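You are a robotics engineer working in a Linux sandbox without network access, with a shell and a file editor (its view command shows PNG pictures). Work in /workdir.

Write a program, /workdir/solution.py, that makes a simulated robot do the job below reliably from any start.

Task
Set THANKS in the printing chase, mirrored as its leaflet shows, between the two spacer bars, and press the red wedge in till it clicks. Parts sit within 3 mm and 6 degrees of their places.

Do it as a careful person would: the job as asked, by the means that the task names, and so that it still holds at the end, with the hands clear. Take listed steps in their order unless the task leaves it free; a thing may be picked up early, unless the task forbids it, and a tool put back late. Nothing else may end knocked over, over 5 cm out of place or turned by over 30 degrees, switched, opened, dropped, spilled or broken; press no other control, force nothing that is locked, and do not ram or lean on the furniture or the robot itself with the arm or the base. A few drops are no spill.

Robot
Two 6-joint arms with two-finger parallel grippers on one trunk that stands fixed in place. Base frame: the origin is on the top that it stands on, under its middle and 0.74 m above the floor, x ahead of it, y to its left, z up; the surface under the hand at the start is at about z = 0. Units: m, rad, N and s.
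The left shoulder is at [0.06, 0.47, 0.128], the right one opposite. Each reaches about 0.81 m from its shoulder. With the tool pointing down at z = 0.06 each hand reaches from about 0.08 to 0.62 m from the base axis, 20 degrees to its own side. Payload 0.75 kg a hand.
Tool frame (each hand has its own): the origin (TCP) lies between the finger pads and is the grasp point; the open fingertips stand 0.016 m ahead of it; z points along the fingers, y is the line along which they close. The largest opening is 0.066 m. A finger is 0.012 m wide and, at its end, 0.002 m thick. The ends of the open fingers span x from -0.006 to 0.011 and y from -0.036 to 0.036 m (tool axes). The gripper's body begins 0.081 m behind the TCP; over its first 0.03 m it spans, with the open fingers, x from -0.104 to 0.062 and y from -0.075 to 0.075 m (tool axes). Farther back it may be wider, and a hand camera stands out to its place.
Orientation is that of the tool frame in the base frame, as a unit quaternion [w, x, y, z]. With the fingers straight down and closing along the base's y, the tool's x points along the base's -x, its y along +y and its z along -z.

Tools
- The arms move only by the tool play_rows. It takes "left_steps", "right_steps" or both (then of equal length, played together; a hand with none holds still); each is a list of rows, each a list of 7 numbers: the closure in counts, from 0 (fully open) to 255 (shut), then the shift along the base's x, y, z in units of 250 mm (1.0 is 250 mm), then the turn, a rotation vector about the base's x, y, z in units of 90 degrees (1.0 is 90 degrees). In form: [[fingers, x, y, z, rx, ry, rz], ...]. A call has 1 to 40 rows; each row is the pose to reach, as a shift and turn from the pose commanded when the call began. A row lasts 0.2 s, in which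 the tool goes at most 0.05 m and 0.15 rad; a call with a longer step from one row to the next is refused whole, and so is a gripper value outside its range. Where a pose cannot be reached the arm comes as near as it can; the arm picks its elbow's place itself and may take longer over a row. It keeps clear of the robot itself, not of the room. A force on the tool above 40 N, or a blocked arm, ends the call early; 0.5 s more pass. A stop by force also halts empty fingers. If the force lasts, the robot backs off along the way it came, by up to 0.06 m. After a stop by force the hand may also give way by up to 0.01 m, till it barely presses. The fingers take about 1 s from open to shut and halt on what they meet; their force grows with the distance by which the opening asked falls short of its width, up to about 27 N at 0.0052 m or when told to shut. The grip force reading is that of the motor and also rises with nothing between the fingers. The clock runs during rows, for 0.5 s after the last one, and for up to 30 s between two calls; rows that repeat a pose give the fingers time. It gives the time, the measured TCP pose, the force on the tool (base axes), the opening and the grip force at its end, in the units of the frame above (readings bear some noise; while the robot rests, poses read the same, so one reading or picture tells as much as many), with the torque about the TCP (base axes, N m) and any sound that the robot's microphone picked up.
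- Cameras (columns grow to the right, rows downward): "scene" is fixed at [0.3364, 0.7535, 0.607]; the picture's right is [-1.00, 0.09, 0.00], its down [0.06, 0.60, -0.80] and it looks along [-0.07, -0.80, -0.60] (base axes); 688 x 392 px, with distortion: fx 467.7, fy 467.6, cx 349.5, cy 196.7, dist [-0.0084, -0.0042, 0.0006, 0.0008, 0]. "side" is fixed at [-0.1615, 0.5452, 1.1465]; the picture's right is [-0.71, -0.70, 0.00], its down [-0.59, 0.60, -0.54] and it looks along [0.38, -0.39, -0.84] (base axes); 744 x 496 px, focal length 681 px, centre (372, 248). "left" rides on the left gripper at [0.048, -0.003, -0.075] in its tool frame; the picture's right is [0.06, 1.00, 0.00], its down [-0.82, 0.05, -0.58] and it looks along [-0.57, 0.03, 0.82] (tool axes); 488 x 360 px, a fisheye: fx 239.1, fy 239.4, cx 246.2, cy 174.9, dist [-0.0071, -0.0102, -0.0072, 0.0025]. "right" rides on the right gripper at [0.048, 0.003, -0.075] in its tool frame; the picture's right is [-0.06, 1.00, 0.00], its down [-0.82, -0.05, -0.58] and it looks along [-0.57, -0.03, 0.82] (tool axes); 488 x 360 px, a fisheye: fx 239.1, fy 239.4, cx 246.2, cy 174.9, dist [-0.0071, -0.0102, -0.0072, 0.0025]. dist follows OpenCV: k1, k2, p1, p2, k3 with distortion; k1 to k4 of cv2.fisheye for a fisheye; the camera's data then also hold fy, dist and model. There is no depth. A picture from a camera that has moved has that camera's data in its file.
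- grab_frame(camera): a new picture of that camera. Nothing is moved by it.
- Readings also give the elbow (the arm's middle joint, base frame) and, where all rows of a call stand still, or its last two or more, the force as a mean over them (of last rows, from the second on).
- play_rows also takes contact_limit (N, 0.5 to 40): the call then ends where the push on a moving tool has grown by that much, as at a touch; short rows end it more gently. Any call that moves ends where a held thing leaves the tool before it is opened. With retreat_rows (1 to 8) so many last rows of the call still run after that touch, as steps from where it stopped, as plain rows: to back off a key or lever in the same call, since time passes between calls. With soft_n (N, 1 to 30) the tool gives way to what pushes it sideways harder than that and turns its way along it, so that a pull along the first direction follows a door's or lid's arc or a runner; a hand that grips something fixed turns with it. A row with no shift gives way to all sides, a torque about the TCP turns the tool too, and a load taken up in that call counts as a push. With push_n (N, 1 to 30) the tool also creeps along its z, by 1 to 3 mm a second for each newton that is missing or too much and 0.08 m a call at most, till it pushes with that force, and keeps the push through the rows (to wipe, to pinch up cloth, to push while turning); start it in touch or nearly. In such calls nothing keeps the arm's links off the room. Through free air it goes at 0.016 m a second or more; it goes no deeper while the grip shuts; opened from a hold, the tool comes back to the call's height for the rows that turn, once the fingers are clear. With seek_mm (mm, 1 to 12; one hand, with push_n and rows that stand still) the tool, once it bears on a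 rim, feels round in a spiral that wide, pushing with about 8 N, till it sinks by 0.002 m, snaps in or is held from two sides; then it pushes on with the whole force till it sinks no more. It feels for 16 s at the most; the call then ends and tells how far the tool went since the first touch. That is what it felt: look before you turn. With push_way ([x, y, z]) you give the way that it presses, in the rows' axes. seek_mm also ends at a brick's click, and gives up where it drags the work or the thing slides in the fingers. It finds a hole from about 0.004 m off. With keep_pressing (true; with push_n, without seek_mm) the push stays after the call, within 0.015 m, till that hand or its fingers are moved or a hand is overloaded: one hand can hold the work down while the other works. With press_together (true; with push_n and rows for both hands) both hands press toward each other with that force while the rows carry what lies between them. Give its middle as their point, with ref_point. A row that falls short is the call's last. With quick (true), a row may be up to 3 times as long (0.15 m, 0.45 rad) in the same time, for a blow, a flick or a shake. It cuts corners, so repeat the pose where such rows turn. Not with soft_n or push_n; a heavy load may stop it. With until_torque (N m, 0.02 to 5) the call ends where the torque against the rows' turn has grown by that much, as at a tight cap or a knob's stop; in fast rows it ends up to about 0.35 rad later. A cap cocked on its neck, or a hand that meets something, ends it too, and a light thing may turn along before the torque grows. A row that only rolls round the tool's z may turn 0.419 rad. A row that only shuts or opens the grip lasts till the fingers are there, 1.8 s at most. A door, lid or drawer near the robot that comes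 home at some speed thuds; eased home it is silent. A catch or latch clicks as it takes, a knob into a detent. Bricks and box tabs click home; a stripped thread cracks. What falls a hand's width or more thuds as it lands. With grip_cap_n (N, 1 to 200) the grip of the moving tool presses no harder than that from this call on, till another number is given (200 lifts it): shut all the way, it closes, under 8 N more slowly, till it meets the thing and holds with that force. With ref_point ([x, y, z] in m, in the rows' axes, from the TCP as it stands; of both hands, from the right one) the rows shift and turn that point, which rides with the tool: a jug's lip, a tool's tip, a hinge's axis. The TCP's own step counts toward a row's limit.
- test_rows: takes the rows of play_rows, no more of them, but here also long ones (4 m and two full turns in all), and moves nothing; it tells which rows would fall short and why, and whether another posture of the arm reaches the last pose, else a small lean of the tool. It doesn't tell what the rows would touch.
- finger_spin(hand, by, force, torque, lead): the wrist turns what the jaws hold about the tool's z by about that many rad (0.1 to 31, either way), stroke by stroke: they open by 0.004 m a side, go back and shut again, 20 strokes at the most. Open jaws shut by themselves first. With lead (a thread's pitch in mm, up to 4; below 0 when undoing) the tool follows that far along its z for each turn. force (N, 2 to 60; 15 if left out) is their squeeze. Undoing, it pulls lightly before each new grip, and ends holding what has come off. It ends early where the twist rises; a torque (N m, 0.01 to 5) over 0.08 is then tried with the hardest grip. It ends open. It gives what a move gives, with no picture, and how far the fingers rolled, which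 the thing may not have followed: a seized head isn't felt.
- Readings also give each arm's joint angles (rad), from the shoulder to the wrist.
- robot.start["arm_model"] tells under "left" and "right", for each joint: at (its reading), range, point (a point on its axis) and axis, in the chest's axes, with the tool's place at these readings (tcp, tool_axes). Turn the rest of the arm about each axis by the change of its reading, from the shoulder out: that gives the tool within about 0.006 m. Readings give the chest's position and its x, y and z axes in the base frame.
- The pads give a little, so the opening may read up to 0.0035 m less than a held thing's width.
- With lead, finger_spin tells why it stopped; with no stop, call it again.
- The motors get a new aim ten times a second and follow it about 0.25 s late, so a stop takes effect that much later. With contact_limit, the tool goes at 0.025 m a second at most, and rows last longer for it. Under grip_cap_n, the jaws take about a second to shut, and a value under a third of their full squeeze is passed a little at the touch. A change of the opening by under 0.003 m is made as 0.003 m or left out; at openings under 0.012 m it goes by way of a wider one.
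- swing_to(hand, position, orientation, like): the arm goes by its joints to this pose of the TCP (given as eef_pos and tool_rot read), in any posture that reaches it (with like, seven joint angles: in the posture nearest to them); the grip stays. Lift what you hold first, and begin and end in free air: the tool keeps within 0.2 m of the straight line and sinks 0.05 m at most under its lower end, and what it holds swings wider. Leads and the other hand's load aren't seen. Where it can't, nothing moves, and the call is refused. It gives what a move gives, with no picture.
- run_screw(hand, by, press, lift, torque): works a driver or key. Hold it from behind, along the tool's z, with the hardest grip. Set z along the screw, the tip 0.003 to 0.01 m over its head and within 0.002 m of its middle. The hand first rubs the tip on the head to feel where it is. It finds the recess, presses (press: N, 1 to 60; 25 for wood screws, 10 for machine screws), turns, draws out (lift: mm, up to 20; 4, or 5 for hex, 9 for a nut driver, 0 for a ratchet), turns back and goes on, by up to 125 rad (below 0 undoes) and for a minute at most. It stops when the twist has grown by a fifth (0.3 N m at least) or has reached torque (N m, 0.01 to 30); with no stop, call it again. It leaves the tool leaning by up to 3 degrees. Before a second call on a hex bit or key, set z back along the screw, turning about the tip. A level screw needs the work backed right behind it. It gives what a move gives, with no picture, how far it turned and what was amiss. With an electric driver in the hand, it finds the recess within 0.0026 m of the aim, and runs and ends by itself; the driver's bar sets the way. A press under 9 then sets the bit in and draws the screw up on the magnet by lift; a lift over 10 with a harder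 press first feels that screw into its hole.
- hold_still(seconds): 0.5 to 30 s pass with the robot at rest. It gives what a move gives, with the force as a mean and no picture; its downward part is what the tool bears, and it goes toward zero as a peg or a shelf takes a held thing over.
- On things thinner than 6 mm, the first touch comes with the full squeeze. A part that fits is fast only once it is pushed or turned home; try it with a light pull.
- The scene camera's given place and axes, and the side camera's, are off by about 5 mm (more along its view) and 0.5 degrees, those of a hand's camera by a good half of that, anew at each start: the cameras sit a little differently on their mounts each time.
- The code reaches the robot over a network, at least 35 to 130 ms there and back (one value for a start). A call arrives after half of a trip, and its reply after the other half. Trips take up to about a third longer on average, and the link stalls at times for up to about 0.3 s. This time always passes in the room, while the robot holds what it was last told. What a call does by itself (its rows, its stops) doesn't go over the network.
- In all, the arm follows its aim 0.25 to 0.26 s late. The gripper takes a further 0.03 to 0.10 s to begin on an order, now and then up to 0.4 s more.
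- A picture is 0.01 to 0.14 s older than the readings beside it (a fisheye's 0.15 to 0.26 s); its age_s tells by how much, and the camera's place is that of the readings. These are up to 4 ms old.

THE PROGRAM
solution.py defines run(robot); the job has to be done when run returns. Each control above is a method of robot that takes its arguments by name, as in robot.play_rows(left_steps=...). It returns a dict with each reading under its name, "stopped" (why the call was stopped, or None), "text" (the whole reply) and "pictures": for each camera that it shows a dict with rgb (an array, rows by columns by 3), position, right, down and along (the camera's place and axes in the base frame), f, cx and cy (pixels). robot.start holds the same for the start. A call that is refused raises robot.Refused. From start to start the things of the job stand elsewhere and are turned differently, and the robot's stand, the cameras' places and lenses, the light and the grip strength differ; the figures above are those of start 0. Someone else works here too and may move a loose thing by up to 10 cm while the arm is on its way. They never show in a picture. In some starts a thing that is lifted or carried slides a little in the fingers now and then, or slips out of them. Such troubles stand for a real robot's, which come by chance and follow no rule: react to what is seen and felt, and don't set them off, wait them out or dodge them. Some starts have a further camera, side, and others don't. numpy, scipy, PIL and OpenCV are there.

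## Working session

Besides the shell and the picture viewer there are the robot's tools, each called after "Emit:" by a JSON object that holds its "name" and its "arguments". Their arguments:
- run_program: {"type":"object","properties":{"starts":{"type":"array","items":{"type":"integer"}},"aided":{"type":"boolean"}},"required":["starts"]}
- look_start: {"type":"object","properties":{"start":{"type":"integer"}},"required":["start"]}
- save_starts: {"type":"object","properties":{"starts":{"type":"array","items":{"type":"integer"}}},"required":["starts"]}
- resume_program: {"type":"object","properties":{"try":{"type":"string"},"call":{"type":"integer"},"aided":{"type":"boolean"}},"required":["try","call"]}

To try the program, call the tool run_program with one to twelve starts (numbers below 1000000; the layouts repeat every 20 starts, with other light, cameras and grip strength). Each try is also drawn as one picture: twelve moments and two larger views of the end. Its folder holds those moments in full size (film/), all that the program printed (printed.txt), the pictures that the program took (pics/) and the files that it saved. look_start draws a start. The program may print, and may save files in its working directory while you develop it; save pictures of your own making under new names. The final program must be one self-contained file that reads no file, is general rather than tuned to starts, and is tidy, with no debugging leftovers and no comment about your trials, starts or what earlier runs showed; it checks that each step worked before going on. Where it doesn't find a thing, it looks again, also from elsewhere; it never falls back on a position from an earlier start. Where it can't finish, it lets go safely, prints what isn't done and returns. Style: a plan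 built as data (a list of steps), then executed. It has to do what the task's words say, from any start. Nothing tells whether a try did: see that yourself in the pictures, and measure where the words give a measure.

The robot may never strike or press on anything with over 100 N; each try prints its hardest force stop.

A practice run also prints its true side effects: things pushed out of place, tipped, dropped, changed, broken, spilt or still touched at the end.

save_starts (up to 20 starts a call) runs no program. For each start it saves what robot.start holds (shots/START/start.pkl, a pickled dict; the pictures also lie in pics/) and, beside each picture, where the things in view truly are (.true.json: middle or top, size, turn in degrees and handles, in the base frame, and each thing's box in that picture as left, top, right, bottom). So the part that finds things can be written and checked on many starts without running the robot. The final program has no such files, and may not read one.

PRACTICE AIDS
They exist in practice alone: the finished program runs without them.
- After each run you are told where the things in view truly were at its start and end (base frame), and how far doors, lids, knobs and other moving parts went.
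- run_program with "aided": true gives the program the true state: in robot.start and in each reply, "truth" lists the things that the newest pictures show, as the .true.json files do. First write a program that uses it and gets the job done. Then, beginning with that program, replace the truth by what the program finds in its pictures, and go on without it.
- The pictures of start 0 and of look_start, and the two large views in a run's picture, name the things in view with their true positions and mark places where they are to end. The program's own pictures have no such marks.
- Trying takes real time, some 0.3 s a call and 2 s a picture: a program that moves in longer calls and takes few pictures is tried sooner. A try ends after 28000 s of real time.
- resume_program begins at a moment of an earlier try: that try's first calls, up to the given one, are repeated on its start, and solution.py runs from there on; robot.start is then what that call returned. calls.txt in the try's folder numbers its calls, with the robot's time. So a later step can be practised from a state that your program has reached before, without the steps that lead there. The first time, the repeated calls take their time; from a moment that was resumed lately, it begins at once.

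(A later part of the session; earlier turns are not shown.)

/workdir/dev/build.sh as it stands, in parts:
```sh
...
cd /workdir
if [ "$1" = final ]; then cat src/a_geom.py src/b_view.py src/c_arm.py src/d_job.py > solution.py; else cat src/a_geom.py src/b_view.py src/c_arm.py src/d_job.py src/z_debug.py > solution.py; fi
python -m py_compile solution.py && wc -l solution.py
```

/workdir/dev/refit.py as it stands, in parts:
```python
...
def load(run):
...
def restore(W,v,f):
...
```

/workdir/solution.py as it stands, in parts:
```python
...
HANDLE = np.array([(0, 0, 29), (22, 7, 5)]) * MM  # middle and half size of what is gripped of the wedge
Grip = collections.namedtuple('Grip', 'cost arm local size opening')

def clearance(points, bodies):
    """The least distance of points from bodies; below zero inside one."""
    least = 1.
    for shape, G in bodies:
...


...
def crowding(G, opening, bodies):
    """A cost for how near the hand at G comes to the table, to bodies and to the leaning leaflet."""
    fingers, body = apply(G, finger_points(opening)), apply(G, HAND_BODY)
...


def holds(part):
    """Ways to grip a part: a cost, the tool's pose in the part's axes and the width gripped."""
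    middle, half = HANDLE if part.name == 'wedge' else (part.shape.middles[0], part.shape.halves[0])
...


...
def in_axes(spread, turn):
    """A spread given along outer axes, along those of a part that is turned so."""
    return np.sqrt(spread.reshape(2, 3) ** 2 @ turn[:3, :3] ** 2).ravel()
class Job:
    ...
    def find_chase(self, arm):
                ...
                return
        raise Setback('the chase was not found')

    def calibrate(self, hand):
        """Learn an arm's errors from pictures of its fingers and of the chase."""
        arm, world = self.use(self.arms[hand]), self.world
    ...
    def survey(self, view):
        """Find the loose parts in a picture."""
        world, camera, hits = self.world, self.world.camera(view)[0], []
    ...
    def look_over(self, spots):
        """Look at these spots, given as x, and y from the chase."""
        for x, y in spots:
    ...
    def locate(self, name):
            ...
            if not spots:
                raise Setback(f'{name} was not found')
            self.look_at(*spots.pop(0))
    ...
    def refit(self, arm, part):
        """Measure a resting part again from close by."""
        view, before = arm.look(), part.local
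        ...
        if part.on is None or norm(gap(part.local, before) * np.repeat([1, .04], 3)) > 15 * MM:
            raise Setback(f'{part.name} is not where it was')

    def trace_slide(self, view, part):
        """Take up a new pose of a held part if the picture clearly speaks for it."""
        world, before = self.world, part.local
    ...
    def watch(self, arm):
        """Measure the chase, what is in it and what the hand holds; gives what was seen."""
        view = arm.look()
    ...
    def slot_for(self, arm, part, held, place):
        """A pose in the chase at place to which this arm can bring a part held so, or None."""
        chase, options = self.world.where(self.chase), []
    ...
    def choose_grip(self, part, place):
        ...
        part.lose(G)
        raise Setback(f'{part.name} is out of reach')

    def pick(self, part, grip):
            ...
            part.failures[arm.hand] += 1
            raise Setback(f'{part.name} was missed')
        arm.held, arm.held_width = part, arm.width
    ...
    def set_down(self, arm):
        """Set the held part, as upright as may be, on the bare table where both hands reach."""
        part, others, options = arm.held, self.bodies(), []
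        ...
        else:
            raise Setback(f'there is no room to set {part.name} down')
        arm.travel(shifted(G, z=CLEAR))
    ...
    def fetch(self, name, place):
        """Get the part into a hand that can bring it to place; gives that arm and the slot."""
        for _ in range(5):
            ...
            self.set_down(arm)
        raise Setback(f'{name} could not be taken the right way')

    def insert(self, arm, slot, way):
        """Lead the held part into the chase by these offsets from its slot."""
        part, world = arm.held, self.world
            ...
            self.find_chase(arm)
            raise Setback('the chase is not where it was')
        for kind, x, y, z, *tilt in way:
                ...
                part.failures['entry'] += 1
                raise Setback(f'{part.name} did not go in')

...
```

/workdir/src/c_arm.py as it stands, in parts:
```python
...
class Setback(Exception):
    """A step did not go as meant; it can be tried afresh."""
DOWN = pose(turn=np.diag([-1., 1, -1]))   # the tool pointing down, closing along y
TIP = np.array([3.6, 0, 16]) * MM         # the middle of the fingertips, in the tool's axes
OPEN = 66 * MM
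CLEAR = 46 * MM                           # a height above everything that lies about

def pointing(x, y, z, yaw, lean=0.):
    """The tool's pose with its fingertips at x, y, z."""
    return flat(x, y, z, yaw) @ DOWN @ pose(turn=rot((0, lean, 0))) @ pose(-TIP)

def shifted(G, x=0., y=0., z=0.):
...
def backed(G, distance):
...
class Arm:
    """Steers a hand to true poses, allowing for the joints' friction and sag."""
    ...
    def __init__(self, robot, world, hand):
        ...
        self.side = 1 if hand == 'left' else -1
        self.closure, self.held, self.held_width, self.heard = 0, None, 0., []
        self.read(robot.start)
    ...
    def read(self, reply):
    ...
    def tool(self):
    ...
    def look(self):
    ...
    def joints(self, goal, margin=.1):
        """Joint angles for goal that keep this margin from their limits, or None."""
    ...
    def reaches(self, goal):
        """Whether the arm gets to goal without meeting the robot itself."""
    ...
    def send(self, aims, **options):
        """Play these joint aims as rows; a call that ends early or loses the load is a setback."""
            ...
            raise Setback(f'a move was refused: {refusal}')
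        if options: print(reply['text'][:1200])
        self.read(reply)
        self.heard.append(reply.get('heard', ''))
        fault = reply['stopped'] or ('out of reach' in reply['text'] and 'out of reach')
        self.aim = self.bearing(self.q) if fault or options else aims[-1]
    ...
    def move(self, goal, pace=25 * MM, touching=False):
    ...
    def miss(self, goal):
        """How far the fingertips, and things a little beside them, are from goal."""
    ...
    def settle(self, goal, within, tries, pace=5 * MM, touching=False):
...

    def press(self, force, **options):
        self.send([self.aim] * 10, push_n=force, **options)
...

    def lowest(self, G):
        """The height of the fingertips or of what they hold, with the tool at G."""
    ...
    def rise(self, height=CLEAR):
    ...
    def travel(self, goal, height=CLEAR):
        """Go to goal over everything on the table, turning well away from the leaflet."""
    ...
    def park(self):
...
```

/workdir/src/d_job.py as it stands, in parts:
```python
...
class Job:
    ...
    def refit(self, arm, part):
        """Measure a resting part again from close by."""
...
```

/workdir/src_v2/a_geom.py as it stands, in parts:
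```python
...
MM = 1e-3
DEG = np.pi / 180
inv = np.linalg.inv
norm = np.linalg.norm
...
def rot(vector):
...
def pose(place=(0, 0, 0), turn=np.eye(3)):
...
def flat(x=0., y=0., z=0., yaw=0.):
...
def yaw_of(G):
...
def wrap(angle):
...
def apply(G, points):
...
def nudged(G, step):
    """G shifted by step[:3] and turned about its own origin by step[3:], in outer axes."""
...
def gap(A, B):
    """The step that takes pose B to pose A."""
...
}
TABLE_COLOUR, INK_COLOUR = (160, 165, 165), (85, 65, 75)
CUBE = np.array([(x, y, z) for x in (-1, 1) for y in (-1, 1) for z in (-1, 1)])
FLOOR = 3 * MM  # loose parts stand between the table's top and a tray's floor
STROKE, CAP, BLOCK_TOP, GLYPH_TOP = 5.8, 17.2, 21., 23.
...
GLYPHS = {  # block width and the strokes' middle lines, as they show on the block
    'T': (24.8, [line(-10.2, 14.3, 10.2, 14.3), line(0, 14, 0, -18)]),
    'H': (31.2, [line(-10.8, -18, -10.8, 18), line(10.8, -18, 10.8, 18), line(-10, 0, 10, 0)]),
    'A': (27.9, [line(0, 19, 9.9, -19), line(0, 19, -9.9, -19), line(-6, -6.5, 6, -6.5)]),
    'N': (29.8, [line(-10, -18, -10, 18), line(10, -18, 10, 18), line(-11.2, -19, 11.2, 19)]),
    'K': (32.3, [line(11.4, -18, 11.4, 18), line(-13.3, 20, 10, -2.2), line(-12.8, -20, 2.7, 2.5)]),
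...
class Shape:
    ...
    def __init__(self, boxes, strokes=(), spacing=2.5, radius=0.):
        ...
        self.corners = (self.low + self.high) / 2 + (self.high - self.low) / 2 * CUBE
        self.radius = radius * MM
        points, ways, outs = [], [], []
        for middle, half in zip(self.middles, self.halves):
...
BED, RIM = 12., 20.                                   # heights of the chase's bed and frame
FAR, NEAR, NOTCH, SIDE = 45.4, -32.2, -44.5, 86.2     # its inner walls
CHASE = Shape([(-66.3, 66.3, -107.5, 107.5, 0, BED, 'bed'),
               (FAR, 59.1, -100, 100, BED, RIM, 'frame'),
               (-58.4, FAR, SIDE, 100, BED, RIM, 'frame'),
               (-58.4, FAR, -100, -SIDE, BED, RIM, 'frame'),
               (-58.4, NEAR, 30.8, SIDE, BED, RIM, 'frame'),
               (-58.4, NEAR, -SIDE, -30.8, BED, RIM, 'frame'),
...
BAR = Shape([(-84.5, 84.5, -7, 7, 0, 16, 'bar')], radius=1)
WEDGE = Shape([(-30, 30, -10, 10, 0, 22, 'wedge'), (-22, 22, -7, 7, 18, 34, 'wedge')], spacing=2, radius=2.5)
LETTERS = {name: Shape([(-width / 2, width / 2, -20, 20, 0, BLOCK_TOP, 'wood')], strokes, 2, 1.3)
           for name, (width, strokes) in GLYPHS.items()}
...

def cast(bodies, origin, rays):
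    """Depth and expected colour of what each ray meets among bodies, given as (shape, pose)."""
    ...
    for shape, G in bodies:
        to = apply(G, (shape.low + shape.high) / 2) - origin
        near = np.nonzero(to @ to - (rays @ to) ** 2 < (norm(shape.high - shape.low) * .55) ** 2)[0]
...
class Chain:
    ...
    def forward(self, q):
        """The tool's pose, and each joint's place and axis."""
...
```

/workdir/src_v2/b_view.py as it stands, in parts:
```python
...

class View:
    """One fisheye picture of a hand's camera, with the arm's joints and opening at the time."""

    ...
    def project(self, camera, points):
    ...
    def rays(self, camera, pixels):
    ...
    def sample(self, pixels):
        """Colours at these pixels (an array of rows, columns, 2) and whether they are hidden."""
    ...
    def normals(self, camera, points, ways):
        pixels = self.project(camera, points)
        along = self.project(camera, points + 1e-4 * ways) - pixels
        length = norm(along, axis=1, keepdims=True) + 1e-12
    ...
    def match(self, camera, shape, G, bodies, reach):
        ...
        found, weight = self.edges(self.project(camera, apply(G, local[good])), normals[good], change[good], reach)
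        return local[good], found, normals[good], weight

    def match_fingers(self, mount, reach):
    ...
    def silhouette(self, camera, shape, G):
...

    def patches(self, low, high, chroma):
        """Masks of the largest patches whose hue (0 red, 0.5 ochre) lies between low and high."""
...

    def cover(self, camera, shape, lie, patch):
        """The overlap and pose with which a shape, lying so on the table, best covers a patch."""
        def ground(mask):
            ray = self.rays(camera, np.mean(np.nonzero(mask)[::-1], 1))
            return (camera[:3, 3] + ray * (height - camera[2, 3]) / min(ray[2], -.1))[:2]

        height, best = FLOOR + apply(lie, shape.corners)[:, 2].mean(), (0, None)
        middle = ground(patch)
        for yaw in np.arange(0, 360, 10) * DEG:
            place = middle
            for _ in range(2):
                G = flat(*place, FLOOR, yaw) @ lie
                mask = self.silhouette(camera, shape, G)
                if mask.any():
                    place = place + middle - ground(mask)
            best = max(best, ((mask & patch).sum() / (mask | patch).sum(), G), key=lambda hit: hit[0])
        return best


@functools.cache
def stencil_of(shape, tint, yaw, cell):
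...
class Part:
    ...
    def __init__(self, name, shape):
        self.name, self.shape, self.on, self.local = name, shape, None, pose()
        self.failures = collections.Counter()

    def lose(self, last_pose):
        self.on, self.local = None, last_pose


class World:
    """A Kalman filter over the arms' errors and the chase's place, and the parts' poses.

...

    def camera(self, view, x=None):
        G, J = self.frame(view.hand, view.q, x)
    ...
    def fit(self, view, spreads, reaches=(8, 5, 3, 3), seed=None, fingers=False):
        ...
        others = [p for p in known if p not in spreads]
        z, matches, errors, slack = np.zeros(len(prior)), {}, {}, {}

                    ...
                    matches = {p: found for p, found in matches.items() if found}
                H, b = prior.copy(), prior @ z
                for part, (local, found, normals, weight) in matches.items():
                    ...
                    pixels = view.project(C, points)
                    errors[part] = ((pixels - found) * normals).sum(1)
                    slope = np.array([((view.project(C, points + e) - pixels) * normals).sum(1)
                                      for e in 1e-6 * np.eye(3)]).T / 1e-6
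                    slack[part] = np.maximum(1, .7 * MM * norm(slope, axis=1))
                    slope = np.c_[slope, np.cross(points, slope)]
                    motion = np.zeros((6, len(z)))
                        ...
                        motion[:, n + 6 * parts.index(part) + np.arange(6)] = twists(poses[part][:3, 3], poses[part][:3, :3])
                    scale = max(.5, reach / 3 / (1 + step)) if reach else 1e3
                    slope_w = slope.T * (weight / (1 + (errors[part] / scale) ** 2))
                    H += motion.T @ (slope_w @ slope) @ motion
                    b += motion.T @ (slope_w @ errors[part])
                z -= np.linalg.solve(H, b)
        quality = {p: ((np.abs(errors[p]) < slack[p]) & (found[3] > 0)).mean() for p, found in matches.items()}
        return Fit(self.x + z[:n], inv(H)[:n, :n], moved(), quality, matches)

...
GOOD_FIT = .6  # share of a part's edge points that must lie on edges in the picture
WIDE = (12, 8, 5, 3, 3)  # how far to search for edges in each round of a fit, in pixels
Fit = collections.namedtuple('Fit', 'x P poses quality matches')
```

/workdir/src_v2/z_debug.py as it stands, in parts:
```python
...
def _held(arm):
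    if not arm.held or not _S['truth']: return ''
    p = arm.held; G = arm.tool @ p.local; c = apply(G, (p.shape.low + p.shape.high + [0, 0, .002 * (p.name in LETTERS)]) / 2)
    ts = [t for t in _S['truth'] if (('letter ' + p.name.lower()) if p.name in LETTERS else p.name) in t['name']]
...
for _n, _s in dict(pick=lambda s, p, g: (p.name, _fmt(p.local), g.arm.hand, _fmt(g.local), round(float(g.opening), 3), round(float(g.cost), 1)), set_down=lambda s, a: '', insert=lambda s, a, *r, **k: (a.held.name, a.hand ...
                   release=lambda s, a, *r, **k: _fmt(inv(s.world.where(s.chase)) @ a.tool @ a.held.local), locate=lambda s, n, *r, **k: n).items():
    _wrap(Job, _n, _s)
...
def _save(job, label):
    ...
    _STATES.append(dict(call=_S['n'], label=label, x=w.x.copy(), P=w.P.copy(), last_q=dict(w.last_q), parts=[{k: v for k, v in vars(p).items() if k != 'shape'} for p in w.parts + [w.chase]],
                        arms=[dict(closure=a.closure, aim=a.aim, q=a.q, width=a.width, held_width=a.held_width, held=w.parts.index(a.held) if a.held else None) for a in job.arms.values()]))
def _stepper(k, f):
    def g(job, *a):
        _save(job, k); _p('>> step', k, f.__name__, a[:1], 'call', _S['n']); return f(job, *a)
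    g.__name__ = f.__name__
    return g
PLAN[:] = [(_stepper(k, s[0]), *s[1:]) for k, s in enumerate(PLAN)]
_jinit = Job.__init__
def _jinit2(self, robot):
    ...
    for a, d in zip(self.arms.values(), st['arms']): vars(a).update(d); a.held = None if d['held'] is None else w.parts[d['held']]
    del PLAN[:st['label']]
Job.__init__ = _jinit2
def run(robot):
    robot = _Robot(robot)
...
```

```bash
cd /workdir; cat runs/01[89]*/printed.txt | sort | uniq -c; cat > dev/e10.py <<'EOF'
exec(open('/workdir/dev/refit.py').read().split("if __name__")[0])
for run in sys.argv[1:]:
    L,W=load(run); S=collections.defaultdict(list)
    for i,v in enumerate(L['views']):
        if 'fits' not in v or i%2: continue
        view,sp=restore(W,v,v['fits'][-1]); C=W.camera(view)[0]
        for p in sp:
            if p.name=='chase' or p.on=='chase': continue
            G=W.frame(p.on,view.q)[0]@p.local
            m=cv2.erode(view.silhouette(C,p.shape,G),np.ones((7,7),np.uint8))>0
            r,g,b=view.image[m].T
            if len(r)>50: S['letter' if p.name in LETTERS else p.name].append(np.c_[(g-b)/np.maximum(r-b,1),(r-b)/np.maximum(r,1),r-b][::max(1,len(r)//200)])
    print(run,' | '.join('%s hue %s sat %s chr %s'%(k,*[np.percentile(a[:,j] if j else a[a[:,1]>.25,0],[5,50,95] if j==0 else [10,50]).round(2 if j<2 else 0) for j in range(3)]) for k,a in ((k,np.vstack(a)) for k,a in sorted(S.items()))))
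EOF
python dev/e10.py 018_start8 018_start19 019_start0 019_start1 019_start2 019_start4 019_start5 019_start6 019_start7 019_start9
```

```text
      1 A is not where it was
      1 K is not where it was
      4 bar did not go in
      1 bar slipped out of the right hand
      6 bar was missed
     12 the wedge did not click
      2 wedge did not go in
      3 wedge was missed
018_start8 bar hue [0.21 0.26 0.3 ] sat [0.37 0.45] chr [35. 57.] | letter hue [-0.08  0.44  0.5 ] sat [0.2  0.36] chr [12. 40.] | wedge hue [-0.04  0.01  0.04] sat [0.48 0.65] chr [47. 73.]
018_start19 bar hue [0.22 0.26 0.3 ] sat [0.37 0.45] chr [31. 58.] | letter hue [-0.07  0.43  0.5 ] sat [0.19 0.35] chr [12. 37.] | wedge hue [-0.01  0.01  0.04] sat [0.57 0.65] chr [50. 78.]
019_start0 bar hue [0.25 0.28 0.31] sat [0.4  0.47] chr [34. 65.] | letter hue [0.01 0.45 0.52] sat [0.17 0.31] chr [15. 48.] | wedge hue [-0.02  0.01  0.04] sat [0.53 0.64] chr [52. 76.]
019_start1 bar hue [0.22 0.26 0.29] sat [0.39 0.45] chr [31. 54.] | letter hue [0.09 0.44 0.51] sat [0.18 0.33] chr [13. 41.] | wedge hue [-0.02  0.01  0.03] sat [0.51 0.65] chr [52. 85.]
019_start2 bar hue [0.2  0.26 0.31] sat [0.36 0.45] chr [30. 54.] | letter hue [-0.09  0.44  0.51] sat [0.2  0.34] chr [12. 39.] | wedge hue [-0.02  0.01  0.04] sat [0.59 0.67] chr [54. 78.]
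019_start4 bar hue [0.22 0.26 0.3 ] sat [0.37 0.45] chr [30. 55.] | letter hue [-0.03  0.44  0.51] sat [0.18 0.36] chr [11. 37.] | wedge hue [-0.01  0.01  0.03] sat [0.59 0.65] chr [51. 79.]
019_start5 bar hue [0.2  0.26 0.29] sat [0.38 0.47] chr [51. 65.] | letter hue [0.07 0.44 0.51] sat [0.18 0.33] chr [14. 45.]
019_start6 bar hue [0.2  0.26 0.3 ] sat [0.34 0.44] chr [30. 59.] | letter hue [-0.12  0.43  0.5 ] sat [0.2  0.36] chr [12. 36.] | wedge hue [-0.03  0.    0.03] sat [0.56 0.63] chr [54. 85.]
019_start7 bar hue [0.2  0.27 0.3 ] sat [0.36 0.45] chr [34. 62.] | letter hue [-0.07  0.44  0.51] sat [0.2  0.35] chr [13. 40.] | wedge hue [-0.02  0.01  0.03] sat [0.56 0.63] chr [ 61. 103.]
019_start9 bar hue [0.2  0.26 0.3 ] sat [0.34 0.45] chr [30. 55.] | letter hue [-0.04  0.44  0.5 ] sat [0.19 0.34] chr [14. 43.] | wedge hue [-0.01  0.01  0.03] sat [0.58 0.64] chr [56. 91.]
```

```bash
cd /workdir; python - <<'EOF'
def sub(p, pairs):
    s=open(p).read()
    for a,b in pairs:
        assert s.count(a)==1,(p,a,s.count(a))
        s=s.replace(a,b)
    open(p,'w').write(s)

sub('src/a_geom.py',[
("""TABLE_COLOUR, INK_COLOUR""", """HUES = {'wedge': (-.2, .13), 'bar': (.16, .35), 'wood': (.36, .62)}  # 0 is red, 0.5 ochre
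TABLE_COLOUR, INK_COLOUR"""),
("""        self.radius = radius * MM
""","""        self.centre, self.hues, self.radius = self.corners.mean(0), HUES.get(boxes[0][6]), radius * MM
"""),
("to = apply(G, (shape.low + shape.high) / 2) - origin","to = apply(G, shape.centre) - origin"),
("""def cast(bodies, origin, rays):""",'''def spun(shape, G, turn):
    """G with the shape turned about its centre by this rotation vector, in its own axes."""
    return G @ pose(shape.centre, rot(turn)) @ pose(-shape.centre)


def rested(shape, G, floor):
    """The pose that a shape takes when it is let go at G over a floor."""
    up = G[2, :3]
    face = np.eye(3)[np.abs(up).argmax()] * np.sign(up)
    axis = np.cross(face, up)
    G = spun(shape, G, axis / (norm(axis) + 1e-12) * np.arctan2(norm(axis), face @ up))
    return pose((0, 0, floor - apply(G, shape.corners)[:, 2].min())) @ G


def lies(shape):
    """The ways in which a shape can lie on a floor, upright first."""
    turns = [(0, 0), (90, 0), (-90, 0), (0, 90), (0, -90), (180, 0)][:2 if shape in (BAR, WEDGE) else 6]
    return [rested(shape, spun(shape, pose(), np.r_[turn, 0] * DEG), 0) for turn in turns]


def cast(bodies, origin, rays):'''),
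])

s=open('src/b_view.py').read()
a=s.index("    def patches(self"); b=s.index("    def cover(self")
s=s[:a]+'''    def patches(self, shape, known):
        """Masks of the largest patches of a shape's hue outside the known mask."""
        mask = np.uint8(of_hue(self.image, shape.hues) & ((self.hidden | known) == 0))
        for operation, size in ((cv2.MORPH_OPEN, 3), (cv2.MORPH_CLOSE, 7)):
            mask = cv2.morphologyEx(mask, operation, np.ones((size, size), np.uint8))
        _, labels, stats, _ = cv2.connectedComponentsWithStats(mask)
        return [np.uint8(labels == k + 1) for k in np.argsort(-stats[1:, 4])[:4] if stats[k + 1, 4] > 120]

'''+s[b:]
open('src/b_view.py','w').write(s)
sub('src/b_view.py',[
("""class View:
""",'''def of_hue(colours, band):
    """Which colours are vivid and of a hue within band."""
    red, green, blue = np.moveaxis(colours, -1, 0)
    hue = (green - blue) / np.maximum(red - blue, 1)
    return (red - blue > np.maximum(15, .26 * red)) & (hue > band[0]) & (hue < band[1])


class View:
'''),
("""        return local[good], found, normals[good], weight
""",'''        matched = [(local[good], found, normals[good], weight)]
        if shape is BAR:
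            matched += self.match_ends(camera, G, bodies)
        return tuple(np.concatenate(column) for column in zip(*matched))

    def match_ends(self, camera, G, bodies):
        """Like match, for each end of a bar that shows, sought far along its top."""
        eye, top = camera[:3, 3], BAR.centre + G[2, :3] * (0, 7.7, 7.7) * MM
        for sign in (1, -1):
            end = top + (sign * (BAR.high[0] - .3 * MM), 0, 0)
            if sign * (apply(inv(G), eye) - end)[0] > .12 * eye[2]:
                continue
            points = apply(G, top + np.arange(0, 150, .5)[:, None] * (sign * MM, 0, 0))
            pixels, _, _ = self.normals(camera, points, G[:3, 0])
            (colours,), (hidden,) = self.sample(pixels[None])
            distance = norm(points - eye, axis=1)
            hidden |= cast(bodies, eye, (points - eye) / distance[:, None])[0] < distance - 3 * MM
            votes = np.where(hidden, 0, 2 * of_hue(colours, BAR.hues) - 1)
            last = votes.cumsum().argmax()
            if last > 40 and votes[last - 7:last + 1].sum() > 4 and votes[last + 1:last + 9].sum() == -8:
                way = pixels[last + 1] - pixels[last]
                yield [end], [pixels[last] + way / 2], [way / norm(way)], [SURE]
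'''),
("""        self.name, self.shape, self.on, self.local = name, shape, None, pose()
        self.failures = collections.Counter()

    def lose(self, last_pose):
        self.on, self.local = None, last_pose
""",'''        self.name, self.shape, self.on, self.local = name, shape, None, pose()
        self.place = None      # where in the chase it was set
        self.doubtful = False  # it may lie high, aslant or on its side, or sit badly in the hand
        self.misses = collections.Counter()

    def lose(self, last_pose, doubtful=True):
        self.on, self.local, self.place = None, last_pose, None
        self.doubtful |= doubtful
'''),
("""                    slack[part] = np.maximum(1, .7 * MM * norm(slope, axis=1))
""","""                    slack = np.maximum(1, .7 * MM * norm(slope, axis=1)) * np.where(weight == SURE, 3, 1)
                    fits = (np.abs(errors) < slack) & (weight > 0)
                    quality[part] = fits.mean() * fits[weight == SURE].all()
"""),
("errors[part] = ((pixels - found)","errors = ((pixels - found)"),
("""                    scale = max(.5, reach / 3 / (1 + step)) if reach else 1e3
                    slope_w = slope.T * (weight / (1 + (errors[part] / scale) ** 2))
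""","""                    scale = np.where(weight == SURE, 1e3, max(.5, reach / 3 / (1 + step)) if reach else 1e3)
                    slope_w = slope.T * (weight / (1 + (errors / scale) ** 2))
"""),
("slope_w @ errors[part])","slope_w @ errors)"),
("H, b = prior.copy(), prior @ z","H, b, quality = prior.copy(), prior @ z, {}"),
("z, matches, errors, slack = np.zeros(len(prior)), {}, {}, {}","z = np.zeros(len(prior))"),
("""        quality = {p: ((np.abs(errors[p]) < slack[p]) & (found[3] > 0)).mean() for p, found in matches.items()}
""",""),
("""WIDE = (12""","""SURE = 1.5  # the weight of a point that is trusted however far from its place it is found
WIDE = (12"""),
("""            pixels, _, _ = self.normals(camera, points, G[:3, 0])
""","""            pixels = self.project(camera, points)
"""),
])
s=open('src/b_view.py').read()
a=s.index("    def cover(self"); b=s.index("@functools.cache")
s=s[:a]+'''    def cover(self, camera, shape, lie, patch):
        """The overlap and pose with which a shape, lying so on the table, best covers a patch."""
        def ground(mask):
            ray = self.rays(camera, np.mean(np.nonzero(mask)[::-1], 1))
            return (camera[:3, 3] + ray * (height - camera[2, 3]) / min(ray[2], -.1))[:2]

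        height, best = FLOOR + apply(lie, shape.centre)[2], (0, None)
        middle = ground(patch)
        for yaw in np.arange(0, 360, 5 if shape is BAR else 10) * DEG:
            place = middle
            for _ in range(3):
                G = flat(*place, FLOOR, yaw) @ lie
                mask = self.silhouette(camera, shape, G)
                if mask.any():
                    place = place + middle - ground(mask)
            best = max(best, ((mask & patch).sum() / (mask | patch).sum(), G), key=lambda hit: hit[0])
        return best


'''+s[b:]
open('src/b_view.py','w').write(s)

s=open('src/c_arm.py').read()
a=s.index("    def press(self"); b=s.index("    def lowest(self")
s=s[:a]+'''    def press(self, force):
        """Push along the fingers with this force, then take the push off."""
        self.send([self.aim] * 10, push_n=force)
        G = self.chain.forward(self.aim)[0]
        x, y, z, w = Rotation.from_matrix(G[:3, :3]).as_quat().tolist()
        self.read(self.robot.swing_to(hand=self.hand, position=G[:3, 3].tolist(), orientation=[w, x, y, z],
                                      like=np.insert(self.aim, 2, 0).tolist()))

'''+s[b:]
open('src/c_arm.py','w').write(s)
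sub('src/c_arm.py',[
("        if options: print(reply['text'][:1200])\n",""),
("""        self.heard.append(reply.get('heard', ''))
""","""        if self.held and self.held.shape is WEDGE:
            self.clicked |= any(sound in str(reply.get('heard')) for sound in ('snap', 'click'))
"""),
("self.held_width, self.heard = 0, None, 0., []","self.held_width, self.clicked = 0, None, 0., False"),
('''def pointing(x, y, z, yaw, lean=0.):
    """The tool's pose with its fingertips at x, y, z."""
    return flat(x, y, z, yaw) @ DOWN @ pose(turn=rot((0, lean, 0))) @ pose(-TIP)''',
'''def pointing(x, y, z, yaw, tilt=(0, 0, 0)):
    """The tool's pose with its fingertips at x, y, z, tilted from straight down about its own axes."""
    return flat(x, y, z, yaw) @ DOWN @ pose(turn=rot(tilt)) @ pose(-TIP)'''),
])
EOF
cat > src/d_job.py <<'EOF'


# ---------------------------------------------------------------- choosing grips

SYMMETRIC = ('H', 'N', 'S', 'bar', 'wedge')
HAND_BODY = np.array([(x, y * side, -81) for x, y in ((-104, 40), (62, 40), (0, 75)) for side in (1, -1)]) * MM
HANDLE = np.array([(0, 0, 29), (22, 7, 5)]) * MM  # middle and half size of what is gripped of the wedge
Grip = collections.namedtuple('Grip', 'cost arm local size opening')


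def first(pair):
    return pair[0]


def clearance(points, bodies):
    """The least distance of points from bodies; below zero inside one."""
    least = 1.
    for shape, G in bodies:
        beyond = np.abs(apply(inv(G), points)[:, None] - shape.middles) - shape.halves
        least = min(least, (norm(np.maximum(beyond, 0), axis=2) + np.minimum(beyond.max(2), 0)).min())
    return least


@functools.cache
def finger_points(opening):
    return np.array([(x, side * (opening / 2 / MM + out), 16 - up)
                     for up in (0, 4, 8, 13, 19, 26, 36) for x in np.linspace(-1.3 - .36 * up, 8.8 + .2 * up, 4)
                     for out in (0, 2 + .44 * up) for side in (1, -1)]) * MM


def crowding(G, opening, bodies):
    """A cost for how near the hand at G comes to the table, to bodies and to the leaning leaflet."""
    fingers, body = apply(G, finger_points(opening)), apply(G, HAND_BODY)
    room = min(clearance(fingers, bodies), fingers[:, 2].min() - FLOOR)
    leaflet = (body[:, 0] - .47 - .55 * body[:, 2]).max()
    return (3 * max(0, 2.5 * MM - room) + .2 * max(0, leaflet) + max(0, 40 * MM - body[:, 2].min())
            + max(0, 30 * MM - clearance(body, bodies))) / MM


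def holds(part):
    """Ways to grip a part: a cost, the tool's pose in the part's axes and the width gripped."""
    middle, half = HANDLE if part.name == 'wedge' else (part.shape.middles[0], part.shape.halves[0])
    depth = {'bar': 6.5, 'wedge': 6}.get(part.name, 7.5) * MM
    offsets = {'bar': (36, 45, 0, -36), 'wedge': (0,)}.get(part.name, (0, 4, -4))
    for axis, sign, lean in itertools.product(range(3), (1, -1), np.arange(-180, 180, 15) * DEG):
        closing = sign * np.eye(3)[axis]
        way = rot(closing * lean) @ ((1, 0, 0) if axis == 2 else (0, 0, -1))
        across = np.cross(closing, way)
        tips = middle + way * (depth - (half / (np.abs(way) + 1e-9)).min())
        for k, offset in enumerate(offsets):
            place = tips + offset * MM * (across * (1, 0, 0) if part.name == 'bar' else across)
            if 2 * half[axis] < OPEN - 12 * MM:
                yield .4 * k + (axis != 1), pose(place, np.c_[across, closing, way]) @ pose(-TIP), 2 * half[axis]


def tilts(shape, held):
    """The tool's tilts that let a part, held so, come to rest; the more upright, the less the cost."""
    if shape is BAR and abs(held[1, 2]) > .7:  # a bar on its side is stood on an edge and pushed over
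        yield from ((5, np.array([side * 48, 0, 0]) * DEG) for side in (1, -1))
        return
    for lean in np.arange(-50, 36, 5) * DEG:
        up = (pointing(0, 0, 0, 0, (0, lean, 0)) @ held)[2, :3]
        slant = np.arccos(min(1, np.abs(up).max()))
        if slant < (4 if shape is BAR else 16) * DEG:
            yield 25 * (1 - round(up[2])) + slant / (8 * DEG) + abs(lean), (0, lean, 0)


# ---------------------------------------------------------------- finding things

# How far a part may be from where it is thought to be: shifts, then turns.
RESTING = np.array([6 * MM, 6 * MM, 2 * MM, .3 * DEG, .3 * DEG, 10 * DEG])
FALLEN = np.repeat([10 * MM, 12 * DEG], 3)
SEATED = np.array([1.5 * MM, 1.5 * MM, .3 * MM, .2 * DEG, .2 * DEG, 2 * DEG])
HELD = np.array([2 * MM, 1.5 * MM, 1.2 * MM, .7 * DEG, .7 * DEG, 1 * DEG])
SLID = np.array([6 * MM, 1.5 * MM, 5 * MM, .7 * DEG, 10 * DEG, 1 * DEG])
FIXED = np.full(6, 1e-6)


def in_axes(spread, turn):
    """A spread given along outer axes, along those of a part that is turned so."""
    return np.sqrt(spread.reshape(2, 3) ** 2 @ turn[:3, :3] ** 2).ravel()


class Finder:
    """Reads the places of the chase and the parts from pictures."""

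    def __init__(self, world):
        self.world, self.chase = world, world.chase

    def spot_chase(self, view):
        world, camera = self.world, self.world.camera(view)[0]
        yaws = np.round(world.x[world.PLACE[2]] / (5 * DEG) + np.arange(-4, 5)) * 5 * DEG
        hits = [view.search(camera, CHASE, z, (.33, .33, .33), yaws, cell=2 * MM)[0] for z in (.005, .02, .035)]
        was, self.chase.on = self.chase.on, 'chase'
        if self.chase in world.observe(view, {self.chase: FIXED}, reaches=WIDE, seed=max(hits, key=first)[1], fingers=True):
            return True
        self.chase.on = was
        return False

    def sightings(self, view, name, floor):
        """Where a letter or a bar seems to stand upright on this floor, as (merit, pose)."""
        camera = self.world.camera(view)[0]
        if name == 'bar':
            hits = view.search(camera, BAR, floor + .016, (1, 0, -1), np.arange(-90, 90, 4) * DEG, 2)
            return [(score - .6, G) for score, G in hits]
        yaws = np.arange(-180, 0 if name in SYMMETRIC else 180, 10) * DEG
        return [(score - .68, G) for score, G in view.search(camera, LETTERS[name], floor + .023, (.6, .4, -1), yaws)]

    def survey(self, view):
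        """Find the loose parts in a picture."""
        world, eye = self.world, self.world.camera(view)[0][:2, 3]
        hits = [(merit, name, G) for name in (*LETTERS, 'bar') for merit, G in self.sightings(view, name, FLOOR)]
        before, spreads = {p: (p.on, p.local) for p in world.parts}, {}
        for merit, name, G in sorted(hits, key=first, reverse=True):
            free = [p for p in world.parts if p.name == name and p.on in ('table', None) and p not in spreads]
            taken = [(p.shape, world.where(p)) for p in world.parts if p in spreads or p.on == 'chase']
            near = G[0, 3] < .5 and norm(G[:2, 3] - eye) < .25
            if merit > 0 and free and near and clearance(apply(G, [free[0].shape.centre]), taken) > 2 * MM:
                part = min(free, key=lambda p: norm(p.local[:2, 3] - G[:2, 3]) if p.on else 15 * MM)
                part.on, part.local, spreads[part] = 'table', G, in_axes(RESTING, G)
        seen = world.observe(view, spreads, reaches=(10, 6, 4, 3))
        for part in world.parts:
            if part not in seen:
                part.on, part.local = before[part]
        for part in world.parts:
            if part.doubtful and (part.on is None or part in seen) or part.on is None and part.name == 'wedge':
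                self.rummage(view, part)

    def rummage(self, view, part):
        """Look for a part that may lie in any way, by its colour and where it was last."""
        shape, camera, known = part.shape, self.world.camera(view)[0], np.zeros_like(view.hidden)
        for other in self.world.parts:
            if other is not part and other.on in ('table', 'chase') and other.shape.hues == shape.hues:
                known |= cv2.dilate(view.silhouette(camera, other.shape, self.world.where(other)), None)
        covers = [view.cover(camera, shape, lie, patch) for patch in view.patches(shape, known) for lie in lies(shape)]
        seeds = [G for score, G in sorted(covers, key=first, reverse=True)[:6] if score > (.5 if part.doubtful else .7)]
        if part.name in LETTERS:
            seeds += [spun(shape, G, np.pi * G[2, :3]) for G in seeds]
        if part.doubtful:
            floors = () if part.name == 'wedge' else (BED * MM, RIM * MM, (BED + GLYPH_TOP) * MM)
            seeds += [G for floor in floors for merit, G in self.sightings(view, part.name, floor) if merit > -.1]
            seeds.append(part.local)
        self.measure(view, part, seeds)

    def measure(self, view, part, seeds):
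        """Fit a loose part from the best of these poses; gives whether the picture confirms it."""
        world, before, options = self.world, (part.on, part.local), []
        others = world.bodies(part)

        def attempt(G, spread, handicap):
            part.on, part.local = 'table', G
            fit = world.fit(view, {part: spread}, reaches=WIDE)
            quality, G = fit.quality.get(part, 0), fit.poses[part]
            if quality > GOOD_FIT and clearance(apply(G, [part.shape.centre]), others) > 3 * MM:
                options.append((quality - handicap, G, spread))
            return G

        for G in seeds:
            if part.doubtful and part.name != 'wedge':
                G = attempt(G, FALLEN, .12)
            G = rested(part.shape, G, world.floor_under(G))
            attempt(G, in_axes(RESTING, G), 0)
            if part.doubtful and part.name == 'wedge':
                attempt(G, FALLEN, .25)
        if not options:
            part.on, part.local = before
            return False
        _, part.local, spread = max(options, key=first)
        part.doubtful = spread is FALLEN or part.local[2, 2] < .9
        world.observe(view, {part: spread})
        return True

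    def trace_slide(self, view, part):
        """Take up a new pose of a held part if the picture clearly speaks for it."""
        world, before = self.world, part.local
        best = world.fit(view, {part: in_axes(HELD, before)}).quality.get(part, 0) + .15, before
        for x, z, pitch in ((0, 0, 0), (0, 4, 0), (5, 2, 0), (-5, 2, 0), (0, 2, 12), (0, 2, -12)):
            if best[0] < .8:
                part.local = pose(TIP + np.array([x, 0, z]) * MM, rot((0, pitch * DEG, 0))) @ pose(-TIP) @ before
                fit = world.fit(view, {part: in_axes(SLID, before)}, reaches=WIDE)
                best = max(best, (fit.quality.get(part, 0), fit.poses[part]), key=first)
        part.local = best[1] if best[0] > GOOD_FIT else before

    def watch(self, arm):
        """Measure the chase, what is in it and what the hand holds; gives what was seen."""
        view, spreads = arm.look(), {self.chase: FIXED}
        for part in self.world.parts:
            if part.on == 'chase':
                part.local, spreads[part] = rested(part.shape, part.local, BED * MM), SEATED
        if arm.held:
            if arm.held.name != 'wedge':  # its outline does not tell how it leans
                self.trace_slide(view, arm.held)
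            spreads[arm.held] = in_axes(HELD, arm.held.local)
        return self.world.observe(view, spreads)


# ---------------------------------------------------------------- the job

class Job:
    def __init__(self, robot):
        self.world = World(robot.start)
        self.arms = {hand: Arm(robot, self.world, hand) for hand in ('left', 'right')}
        self.chase, self.finder = self.world.chase, Finder(self.world)

    def use(self, arm):
        for other in self.arms.values():
            if other is not arm:
                other.park()
        return arm

    def holder(self):
        return next((arm for arm in self.arms.values() if arm.held), None)

    def locked(self):
        return any(arm.clicked for arm in self.arms.values())

    def filled(self, place):
        return any(part.place == place for part in self.world.parts)

    def lies_at(self, part, place):
        """Whether a part lies at place in the chase, but for the slack that the wedge takes up."""
        G = inv(self.world.where(self.chase)) @ self.world.where(part)
        x, y, z = G[:3, 3] / MM - (*place, BED)
        folds = 2 if part.name in SYMMETRIC else 1
        turn = wrap(folds * (yaw_of(G) + np.pi / 2)) / folds
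        return (-3 if self.locked() else -10) < x < 3 and abs(y) < 4 and z < 3 and abs(turn) < 8 * DEG and G[2, 2] > .99

    # -- looking

    def find_chase(self, arm):
        middle = arm.side * self.world.x[self.world.PLACE[1]]
        for x, y in ((.33, .04), (.33, .1), (.33, -.02), (.25, 0)):
            arm.travel(pointing(x, arm.side * max(0, middle + y), .13, 0), .1)
            view = arm.look()
            self.world.observe(view, {}, reaches=(16, *WIDE), fingers=True)
            if self.finder.spot_chase(view):
                return
        raise Setback('the chase was not found')

    def hover(self, x, y, z):
        """Bring the nearer hand, open, over a spot."""
        arm = self.use(self.arms['left' if y > 0 else 'right'])
        arm.travel(pointing(np.clip(x, .22, .37), arm.side * max(.03, abs(y)), z, -arm.side * np.pi / 2))
        arm.grip(OPEN)
        return arm

    def locate(self, name):
        """The loose part of this name that is to be taken next, looked for where need be."""
        parts, middle = [p for p in self.world.parts if p.name == name and not p.place], self.world.x[self.world.PLACE[1]]
        parts = [p for p in parts if p.doubtful] or parts
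        spots = [(x, y + middle, .15) for x, y in SPOTS]
        for x, y in (part.local[:2, 3] for part in parts if part.on is None and part.local[0, 3] > 0):
            spots = [(x, y, .11), (x - .03, y + .05 * np.sign(y), .09),
                     *sorted(spots, key=lambda spot: np.hypot(spot[0] - x, spot[1] - y))]
        while not any(p.on == 'table' for p in parts):
            if not spots:
                parts[0].doubtful = True
                raise Setback(f'{name} was not found')
            self.finder.survey(self.hover(*spots.pop(0)).look())
        return min((p for p in parts if p.on == 'table'), key=lambda p: abs(p.local[1, 3] - middle))

    def refit(self, arm, part):
        """Measure a resting part again from close by."""
        view, before = arm.look(), part.local
        if not self.finder.measure(view, part, [before]):
            part.lose(before, doubtful=False)
            self.finder.survey(view)
        if part.on is None or norm(gap(part.local, before) * np.repeat([1, .04], 3)) > 15 * MM:
            raise Setback(f'{part.name} is not where it was')

    # -- handling

    def slot_for(self, arm, part, held, place):
        """A pose in the chase at place to which this arm can bring a part held so, or None."""
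        chase, options = self.world.where(self.chase), []
        for yaw in (-90,) if part.name in LETTERS else (-90, 90):
            slot = flat(place[0] * MM, place[1] * MM, BED * MM, yaw * DEG)
            if held[2, 2] < -np.cos(12 * DEG) and abs(held[1, 1]) > .9 and not part.doubtful:
                q = arm.joints(shifted(chase @ slot @ inv(held), z=.04), margin=.12)
                options += [] if q is None else [(abs(q[5]), slot)]
        return min(options, key=first)[1] if options else None

    def choose_grip(self, part, place):
        G, bodies, options = part.local, self.world.bodies(), []
        for cost, local, size in holds(part):
            goal = G @ local
            if goal[2, 2] > -.6:
                continue
            tightness, opening = min((crowding(goal, size + spare, bodies) + .5 * k, size + spare)
                                     for k, spare in enumerate((12 * MM, 7 * MM)))
            aside = 5 + min(map(first, tilts(part.shape, inv(local))), default=99)
            for arm in self.arms.values():
                q = arm.joints(goal) if tightness < 40 else None
                if q is not None:
                    direct = self.slot_for(arm, part, inv(local), place) is not None
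                    total = cost + tightness + .3 * abs(q[5]) + 3 * (1 + goal[2, 2]) + aside * (not direct)
                    options.append(Grip(total + 2 * part.misses[arm.hand], arm, local, size, opening))
        for grip in sorted(options, key=first)[:40]:
            if self.use(grip.arm).reaches(G @ grip.local):
                return grip
        part.lose(G)
        raise Setback(f'{part.name} is out of reach')

    def pick(self, part, grip):
        arm = grip.arm
        arm.rise()
        arm.grip(OPEN)
        arm.travel(backed(part.local @ grip.local, .04))
        self.refit(arm, part)
        arm.grip(grip.opening)
        arm.settle(backed(part.local @ grip.local, 15 * MM), 1.5 * MM, 3, 8 * MM)
        self.refit(arm, part)
        goal = part.local @ grip.local
        arm.settle(backed(goal, 14 * MM), 1.2 * MM, 3)
        arm.settle(goal, .9 * MM, 4)
        if arm.miss(goal) < 3 * MM:
            arm.grip(0)
        if not -4.5 * MM < arm.width - grip.size < 2 * MM:
            arm.grip(grip.opening)
            part.lose(part.local)
            part.misses[arm.hand] += 1
            raise Setback(f'{part.name} was missed')
        if part.name == 'bar' and (arm.width > 13.8 * MM) != (grip.size > 15 * MM):  # its width tells how it lies
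            part.local = max((spun(BAR, part.local, (side * np.pi / 2, 0, 0)) for side in (1, -1)), key=lambda G: G[2, 2])
        arm.held, arm.held_width = part, arm.width
        part.on, part.local = arm.hand, inv(arm.tool) @ part.local
        arm.rise()

    def release(self, arm, on, spare):
        part, arm.held = arm.held, None
        G = inv(self.world.frame(on)[0]) @ arm.tool @ part.local
        part.on, part.local = on, rested(part.shape, G, BED * MM if on == 'chase' else FLOOR)
        arm.grip(arm.width + spare)
        if abs(arm.tool[2, 1]) > .5:  # the upper finger pushes the bar over
            part.lose(part.local)
            arm.move(shifted(arm.tool, *-20 * MM * arm.tool[:2, 2]), 4 * MM, touching=True)
            arm.move(backed(arm.tool, 25 * MM), 8 * MM)
        arm.rise(50 * MM)
        arm.grip(OPEN)

    def set_down(self, arm):
        """Set the held part, as upright as may be, on the bare table where both hands reach."""
        part, others, options = arm.held, self.world.bodies(), []
        middle, corners = self.world.x[self.world.PLACE[1]], apply(part.local, part.shape.corners)
        rim = apply(part.local, part.shape.points[::5])
        for (cost, tilt), yaw in itertools.product(tilts(part.shape, part.local), np.arange(4) * np.pi / 2):
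            turned = pointing(0, 0, 0, yaw, tilt)
            heading = (turned @ part.local)[1, 0]
            cost += 2 * (1 + (heading if part.name in LETTERS else -abs(heading)))
            for x, y in itertools.product((.22, .19), np.arange(-.06, .07, .02)):
                G = shifted(turned, *(np.array([x, y]) - apply(turned, corners).mean(0)[:2]), MM - arm.lowest(turned))
                beside_trays = np.abs(apply(G, corners)[:, 1] - middle).max() - .12
                total = (cost + 10 * abs(y) + 20 * (.22 - x) + 300 * max(0, beside_trays) * (x > .2)
                         + 300 * max(0, .025 - clearance(apply(G, rim), others)) + crowding(G, arm.width + 8 * MM, others))
                options.append((total, G))
        G = next((G for _, G in sorted(options, key=first) if arm.reaches(G)), None)
        if G is None:
            raise Setback(f'there is no room to set {part.name} down')
        arm.travel(shifted(G, z=CLEAR))
        self.finder.watch(arm)
        arm.settle(shifted(G, z=MM - arm.lowest(G)), MM, 2, 8 * MM)
        self.release(arm, 'table', 8 * MM)
        part.doubtful = part.on is None or part.local[2, 2] < .9 or G[2, 2] > -.9

    def fetch(self, name, place):
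        """Get the part into a hand that can bring it to place; gives that arm and the slot."""
        for _ in range(8):
            if not self.holder():
                part = self.locate(name)
                self.pick(part, self.choose_grip(part, place))
            arm = self.holder()
            slot = self.slot_for(arm, arm.held, arm.held.local, place) if arm.held.name == name else None
            if slot is not None:
                return arm, slot
            self.set_down(arm)
        raise Setback(f'{name} could not be taken the right way')

    def insert(self, arm, slot, way):
        """Lead the held part into the chase by these offsets from its slot."""
        part, world = arm.held, self.world
        # Bars and the wedge go in with the end under the camera first, as the other end shows better.
        mirror = -1 if part.name not in LETTERS and (slot @ inv(part.local))[1, 0] > 0 else 1

        def goal(x, y, z, tilt=0):
            step = np.array([x * MM, mirror * y * MM, z * MM, mirror * tilt * DEG, 0, 0])
            return world.where(self.chase) @ nudged(slot, step) @ inv(part.local)

        arm.travel(goal(*way[0][1:3], (CLEAR + .1 * part.shape.high[0]) / MM - BED))
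        if self.chase not in self.finder.watch(arm):
            world.unsettle_chase(50 * MM)
            self.find_chase(arm)
            raise Setback('the chase is not where it was')
        for kind, *offset in way:
            if kind == 'look':
                arm.settle(goal(*offset), 1.2 * MM, 3)
                self.finder.watch(arm)
                arm.settle(goal(*offset), 1.2 * MM, 3)
            else:
                arm.settle(goal(*offset), .8 * MM, 2, 3 * MM, touching=True)
                world.unsettle_chase(.5 * MM)
            stuck = arm.tool[2, 3] - goal(*offset)[2, 3] > 6 * MM
            if kind == 'enter':
                self.finder.watch(arm)
                stuck = apply(arm.tool @ part.local, part.shape.corners[::2])[:, 2].max() > (RIM - 1.2) * MM
            if stuck and not self.locked():
                part.doubtful = True
                raise Setback(f'{part.name} did not go in')

    # -- the steps

    def calibrate(self, hand):
        """Learn an arm's errors from pictures of its fingers and of the chase."""
        arm, world = self.use(self.arms[hand]), self.world
        self.find_chase(arm)
        x, y = world.x[world.PLACE[:2]]
        for dx, dy, z, yaw in ((0, .03, .09, -45), (0, .05, .08, -90), (0, .03, .09, -170),
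                               (0, .2, .12, -90), (-.12, .03, .07, -90), (0, .08, .05, -90)):
            arm.travel(pointing(max(.21, x + dx), arm.side * max(.02, arm.side * y + dy), z, arm.side * yaw * DEG))
            world.observe(arm.look(), {self.chase: FIXED}, reaches=WIDE, fingers=True)

    def look_over(self, spots):
        """Look at these spots, given as x, and y from the chase."""
        for x, y in spots:
            self.finder.survey(self.hover(x, y + self.world.x[self.world.PLACE[1]], .15).look())

    def set_part(self, name, place, way):
        part = None if self.holder() else self.locate(name)
        if part and not part.doubtful and self.lies_at(part, place):
            part.on, part.local, part.place = 'chase', inv(self.world.where(self.chase)) @ part.local, place
            return
        arm, slot = self.fetch(name, place)
        part = arm.held
        self.insert(arm, slot, way)
        part.place = place
        self.release(arm, 'chase', 5 * MM)
        if part not in self.finder.watch(arm) or not self.lies_at(part, place):
            self.inspect([part])

    def inspect(self, parts=None):
        """See that parts lie at their places; while they are loose, the others are to be set again."""
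        if self.holder():
            self.set_down(self.holder())
        parts, (x, y) = parts or [p for p in self.world.parts if p.place], self.world.x[self.world.PLACE[:2]]
        for dx, dy in ((0, -.04), (0, .1), (-.05, -.09)):
            seen = self.finder.watch(self.hover(x + dx, y + dy, .08))
            parts = [p for p in parts if p not in seen or not self.lies_at(p, p.place)]
            if not parts:
                return
        for part in () if self.locked() else parts:
            part.lose(self.world.where(part))
        raise Setback('not seen in place: ' + ', '.join(p.name for p in parts))

    def lock(self, place, way):
        if not self.locked():
            arm, slot = self.fetch('wedge', place)
            self.insert(arm, slot, way)
            for force in (25, 30):
                if not self.locked():
                    arm.press(force)
            if not self.locked():
                arm.held.doubtful = True
                raise Setback('the wedge did not click')
        for part in self.world.parts:
            if part.place:
                part.local[0, 3] = part.place[0] * MM
        if self.holder():
            self.holder().held.place = place
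            self.release(self.holder(), 'chase', 8 * MM)

    def withdraw(self):
        if self.holder():
            self.set_down(self.holder())
        for arm in self.arms.values():
            arm.park()


# ---------------------------------------------------------------- the plan

WORD = 'SKNAHT'  # from the robot's left to its right
SPOTS = [(.33, .2), (.33, .28), (.22, .1), (.22, -.02), (.35, -.2), (.35, -.28), (.22, -.12), (.2, .26),
         (.37, .12), (.37, -.1), (.2, -.26), (.33, .38), (.33, -.38)]


def letter_place(name):
    before = WORD[:WORD.index(name)]
    return FAR - 34, SIDE - sum(GLYPHS[other][0] for other in before) - GLYPHS[name][0] / 2


# Ways into the chase: what is done at each offset (x, y, z in mm, tilt in degrees) from a part's place.
# A long part is dipped in by one end, slid against the frame and then laid level.
FAR_BAR = [('look', -5, 4.5, 12), ('push', -5, 4.5, 8, 3.5), ('push', -5, -4.5, 8, 3.5),
           ('enter', -5, -2.5, 2), ('push', 1, 0, 2)]
BESIDE = [('look', -4, -4, 11), ('push', -4, -4, 4), ('push', .5, .5, 4)]
LAST = [('look', -4, -4, 11), ('push', -4, 3, 11), ('enter', -4, 1.5, 3.5), ('push', .5, 0, 4)]
NEAR_BAR = [('look', -7, 4.5, 12), ('push', -7, 4.5, 8, 3.5), ('push', -7, -4.5, 8, 3.5), ('enter', -7, -2.5, 3)]
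LOCKING = [('look', -10, 4, 11), ('push', 6, 4, 11), ('push', 4, 4, 6.5, 7), ('push', 3, -5, 6.5, 7),
           ('enter', 1, -3, 0)]

Step = collections.namedtuple('Step', 'title action arguments')
PLAN = [
    Step('calibrate the left arm', Job.calibrate, ['left']),
    Step('look over the type', Job.look_over, [SPOTS[:3]]),
    Step('calibrate the right arm', Job.calibrate, ['right']),
    Step('look over the spacers', Job.look_over, [SPOTS[3:6]]),
    Step('set the far bar', Job.set_part, ['bar', (FAR - 7, 0), FAR_BAR]),
    *[Step(f'set {name}', Job.set_part, [name, letter_place(name), LAST if name == WORD[-1] else BESIDE])
      for name in WORD],
    Step('set the near bar', Job.set_part, ['bar', (FAR - 61, 0), NEAR_BAR]),
    Step('check the loose forme', Job.inspect, []),
    Step('press the wedge in', Job.lock, [(FAR - 78, 0), LOCKING]),
    Step('check the locked forme', Job.inspect, []),
]
ATTEMPTS = 8  # setbacks that a step may have


def run(robot):
    job, todo, setbacks = Job(robot), list(PLAN), collections.Counter()
    while todo and setbacks[todo[0].title] < (1 if job.locked() and not job.holder() else ATTEMPTS):
        try:
            todo[0].action(job, *todo[0].arguments)
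            todo.pop(0)
        except (Setback, robot.Refused) as setback:
            print(f'{todo[0].title}: {setback}')
            setbacks[todo[0].title] += 1
            todo = [step for step in PLAN if step in todo or step.action is Job.inspect and not job.locked()
                    or step.action is Job.set_part and not job.filled(step.arguments[1])]
    for _ in range(3):
        try:
            job.withdraw()
            break
        except (Setback, robot.Refused) as setback:
            print(f'withdraw: {setback}')
    print('Not done: ' + '; '.join(step.title for step in todo) if todo else 'Done.')
EOF
python - <<'EOF'
def sub(p, pairs):
    s=open(p).read()
    for a,b in pairs:
        assert s.count(a)==1,(p,a,s.count(a))
        s=s.replace(a,b)
    open(p,'w').write(s)
sub('/workdir/src/b_view.py',[('''    def camera(self, view, x=None):''','''    def bodies(self, without=None):
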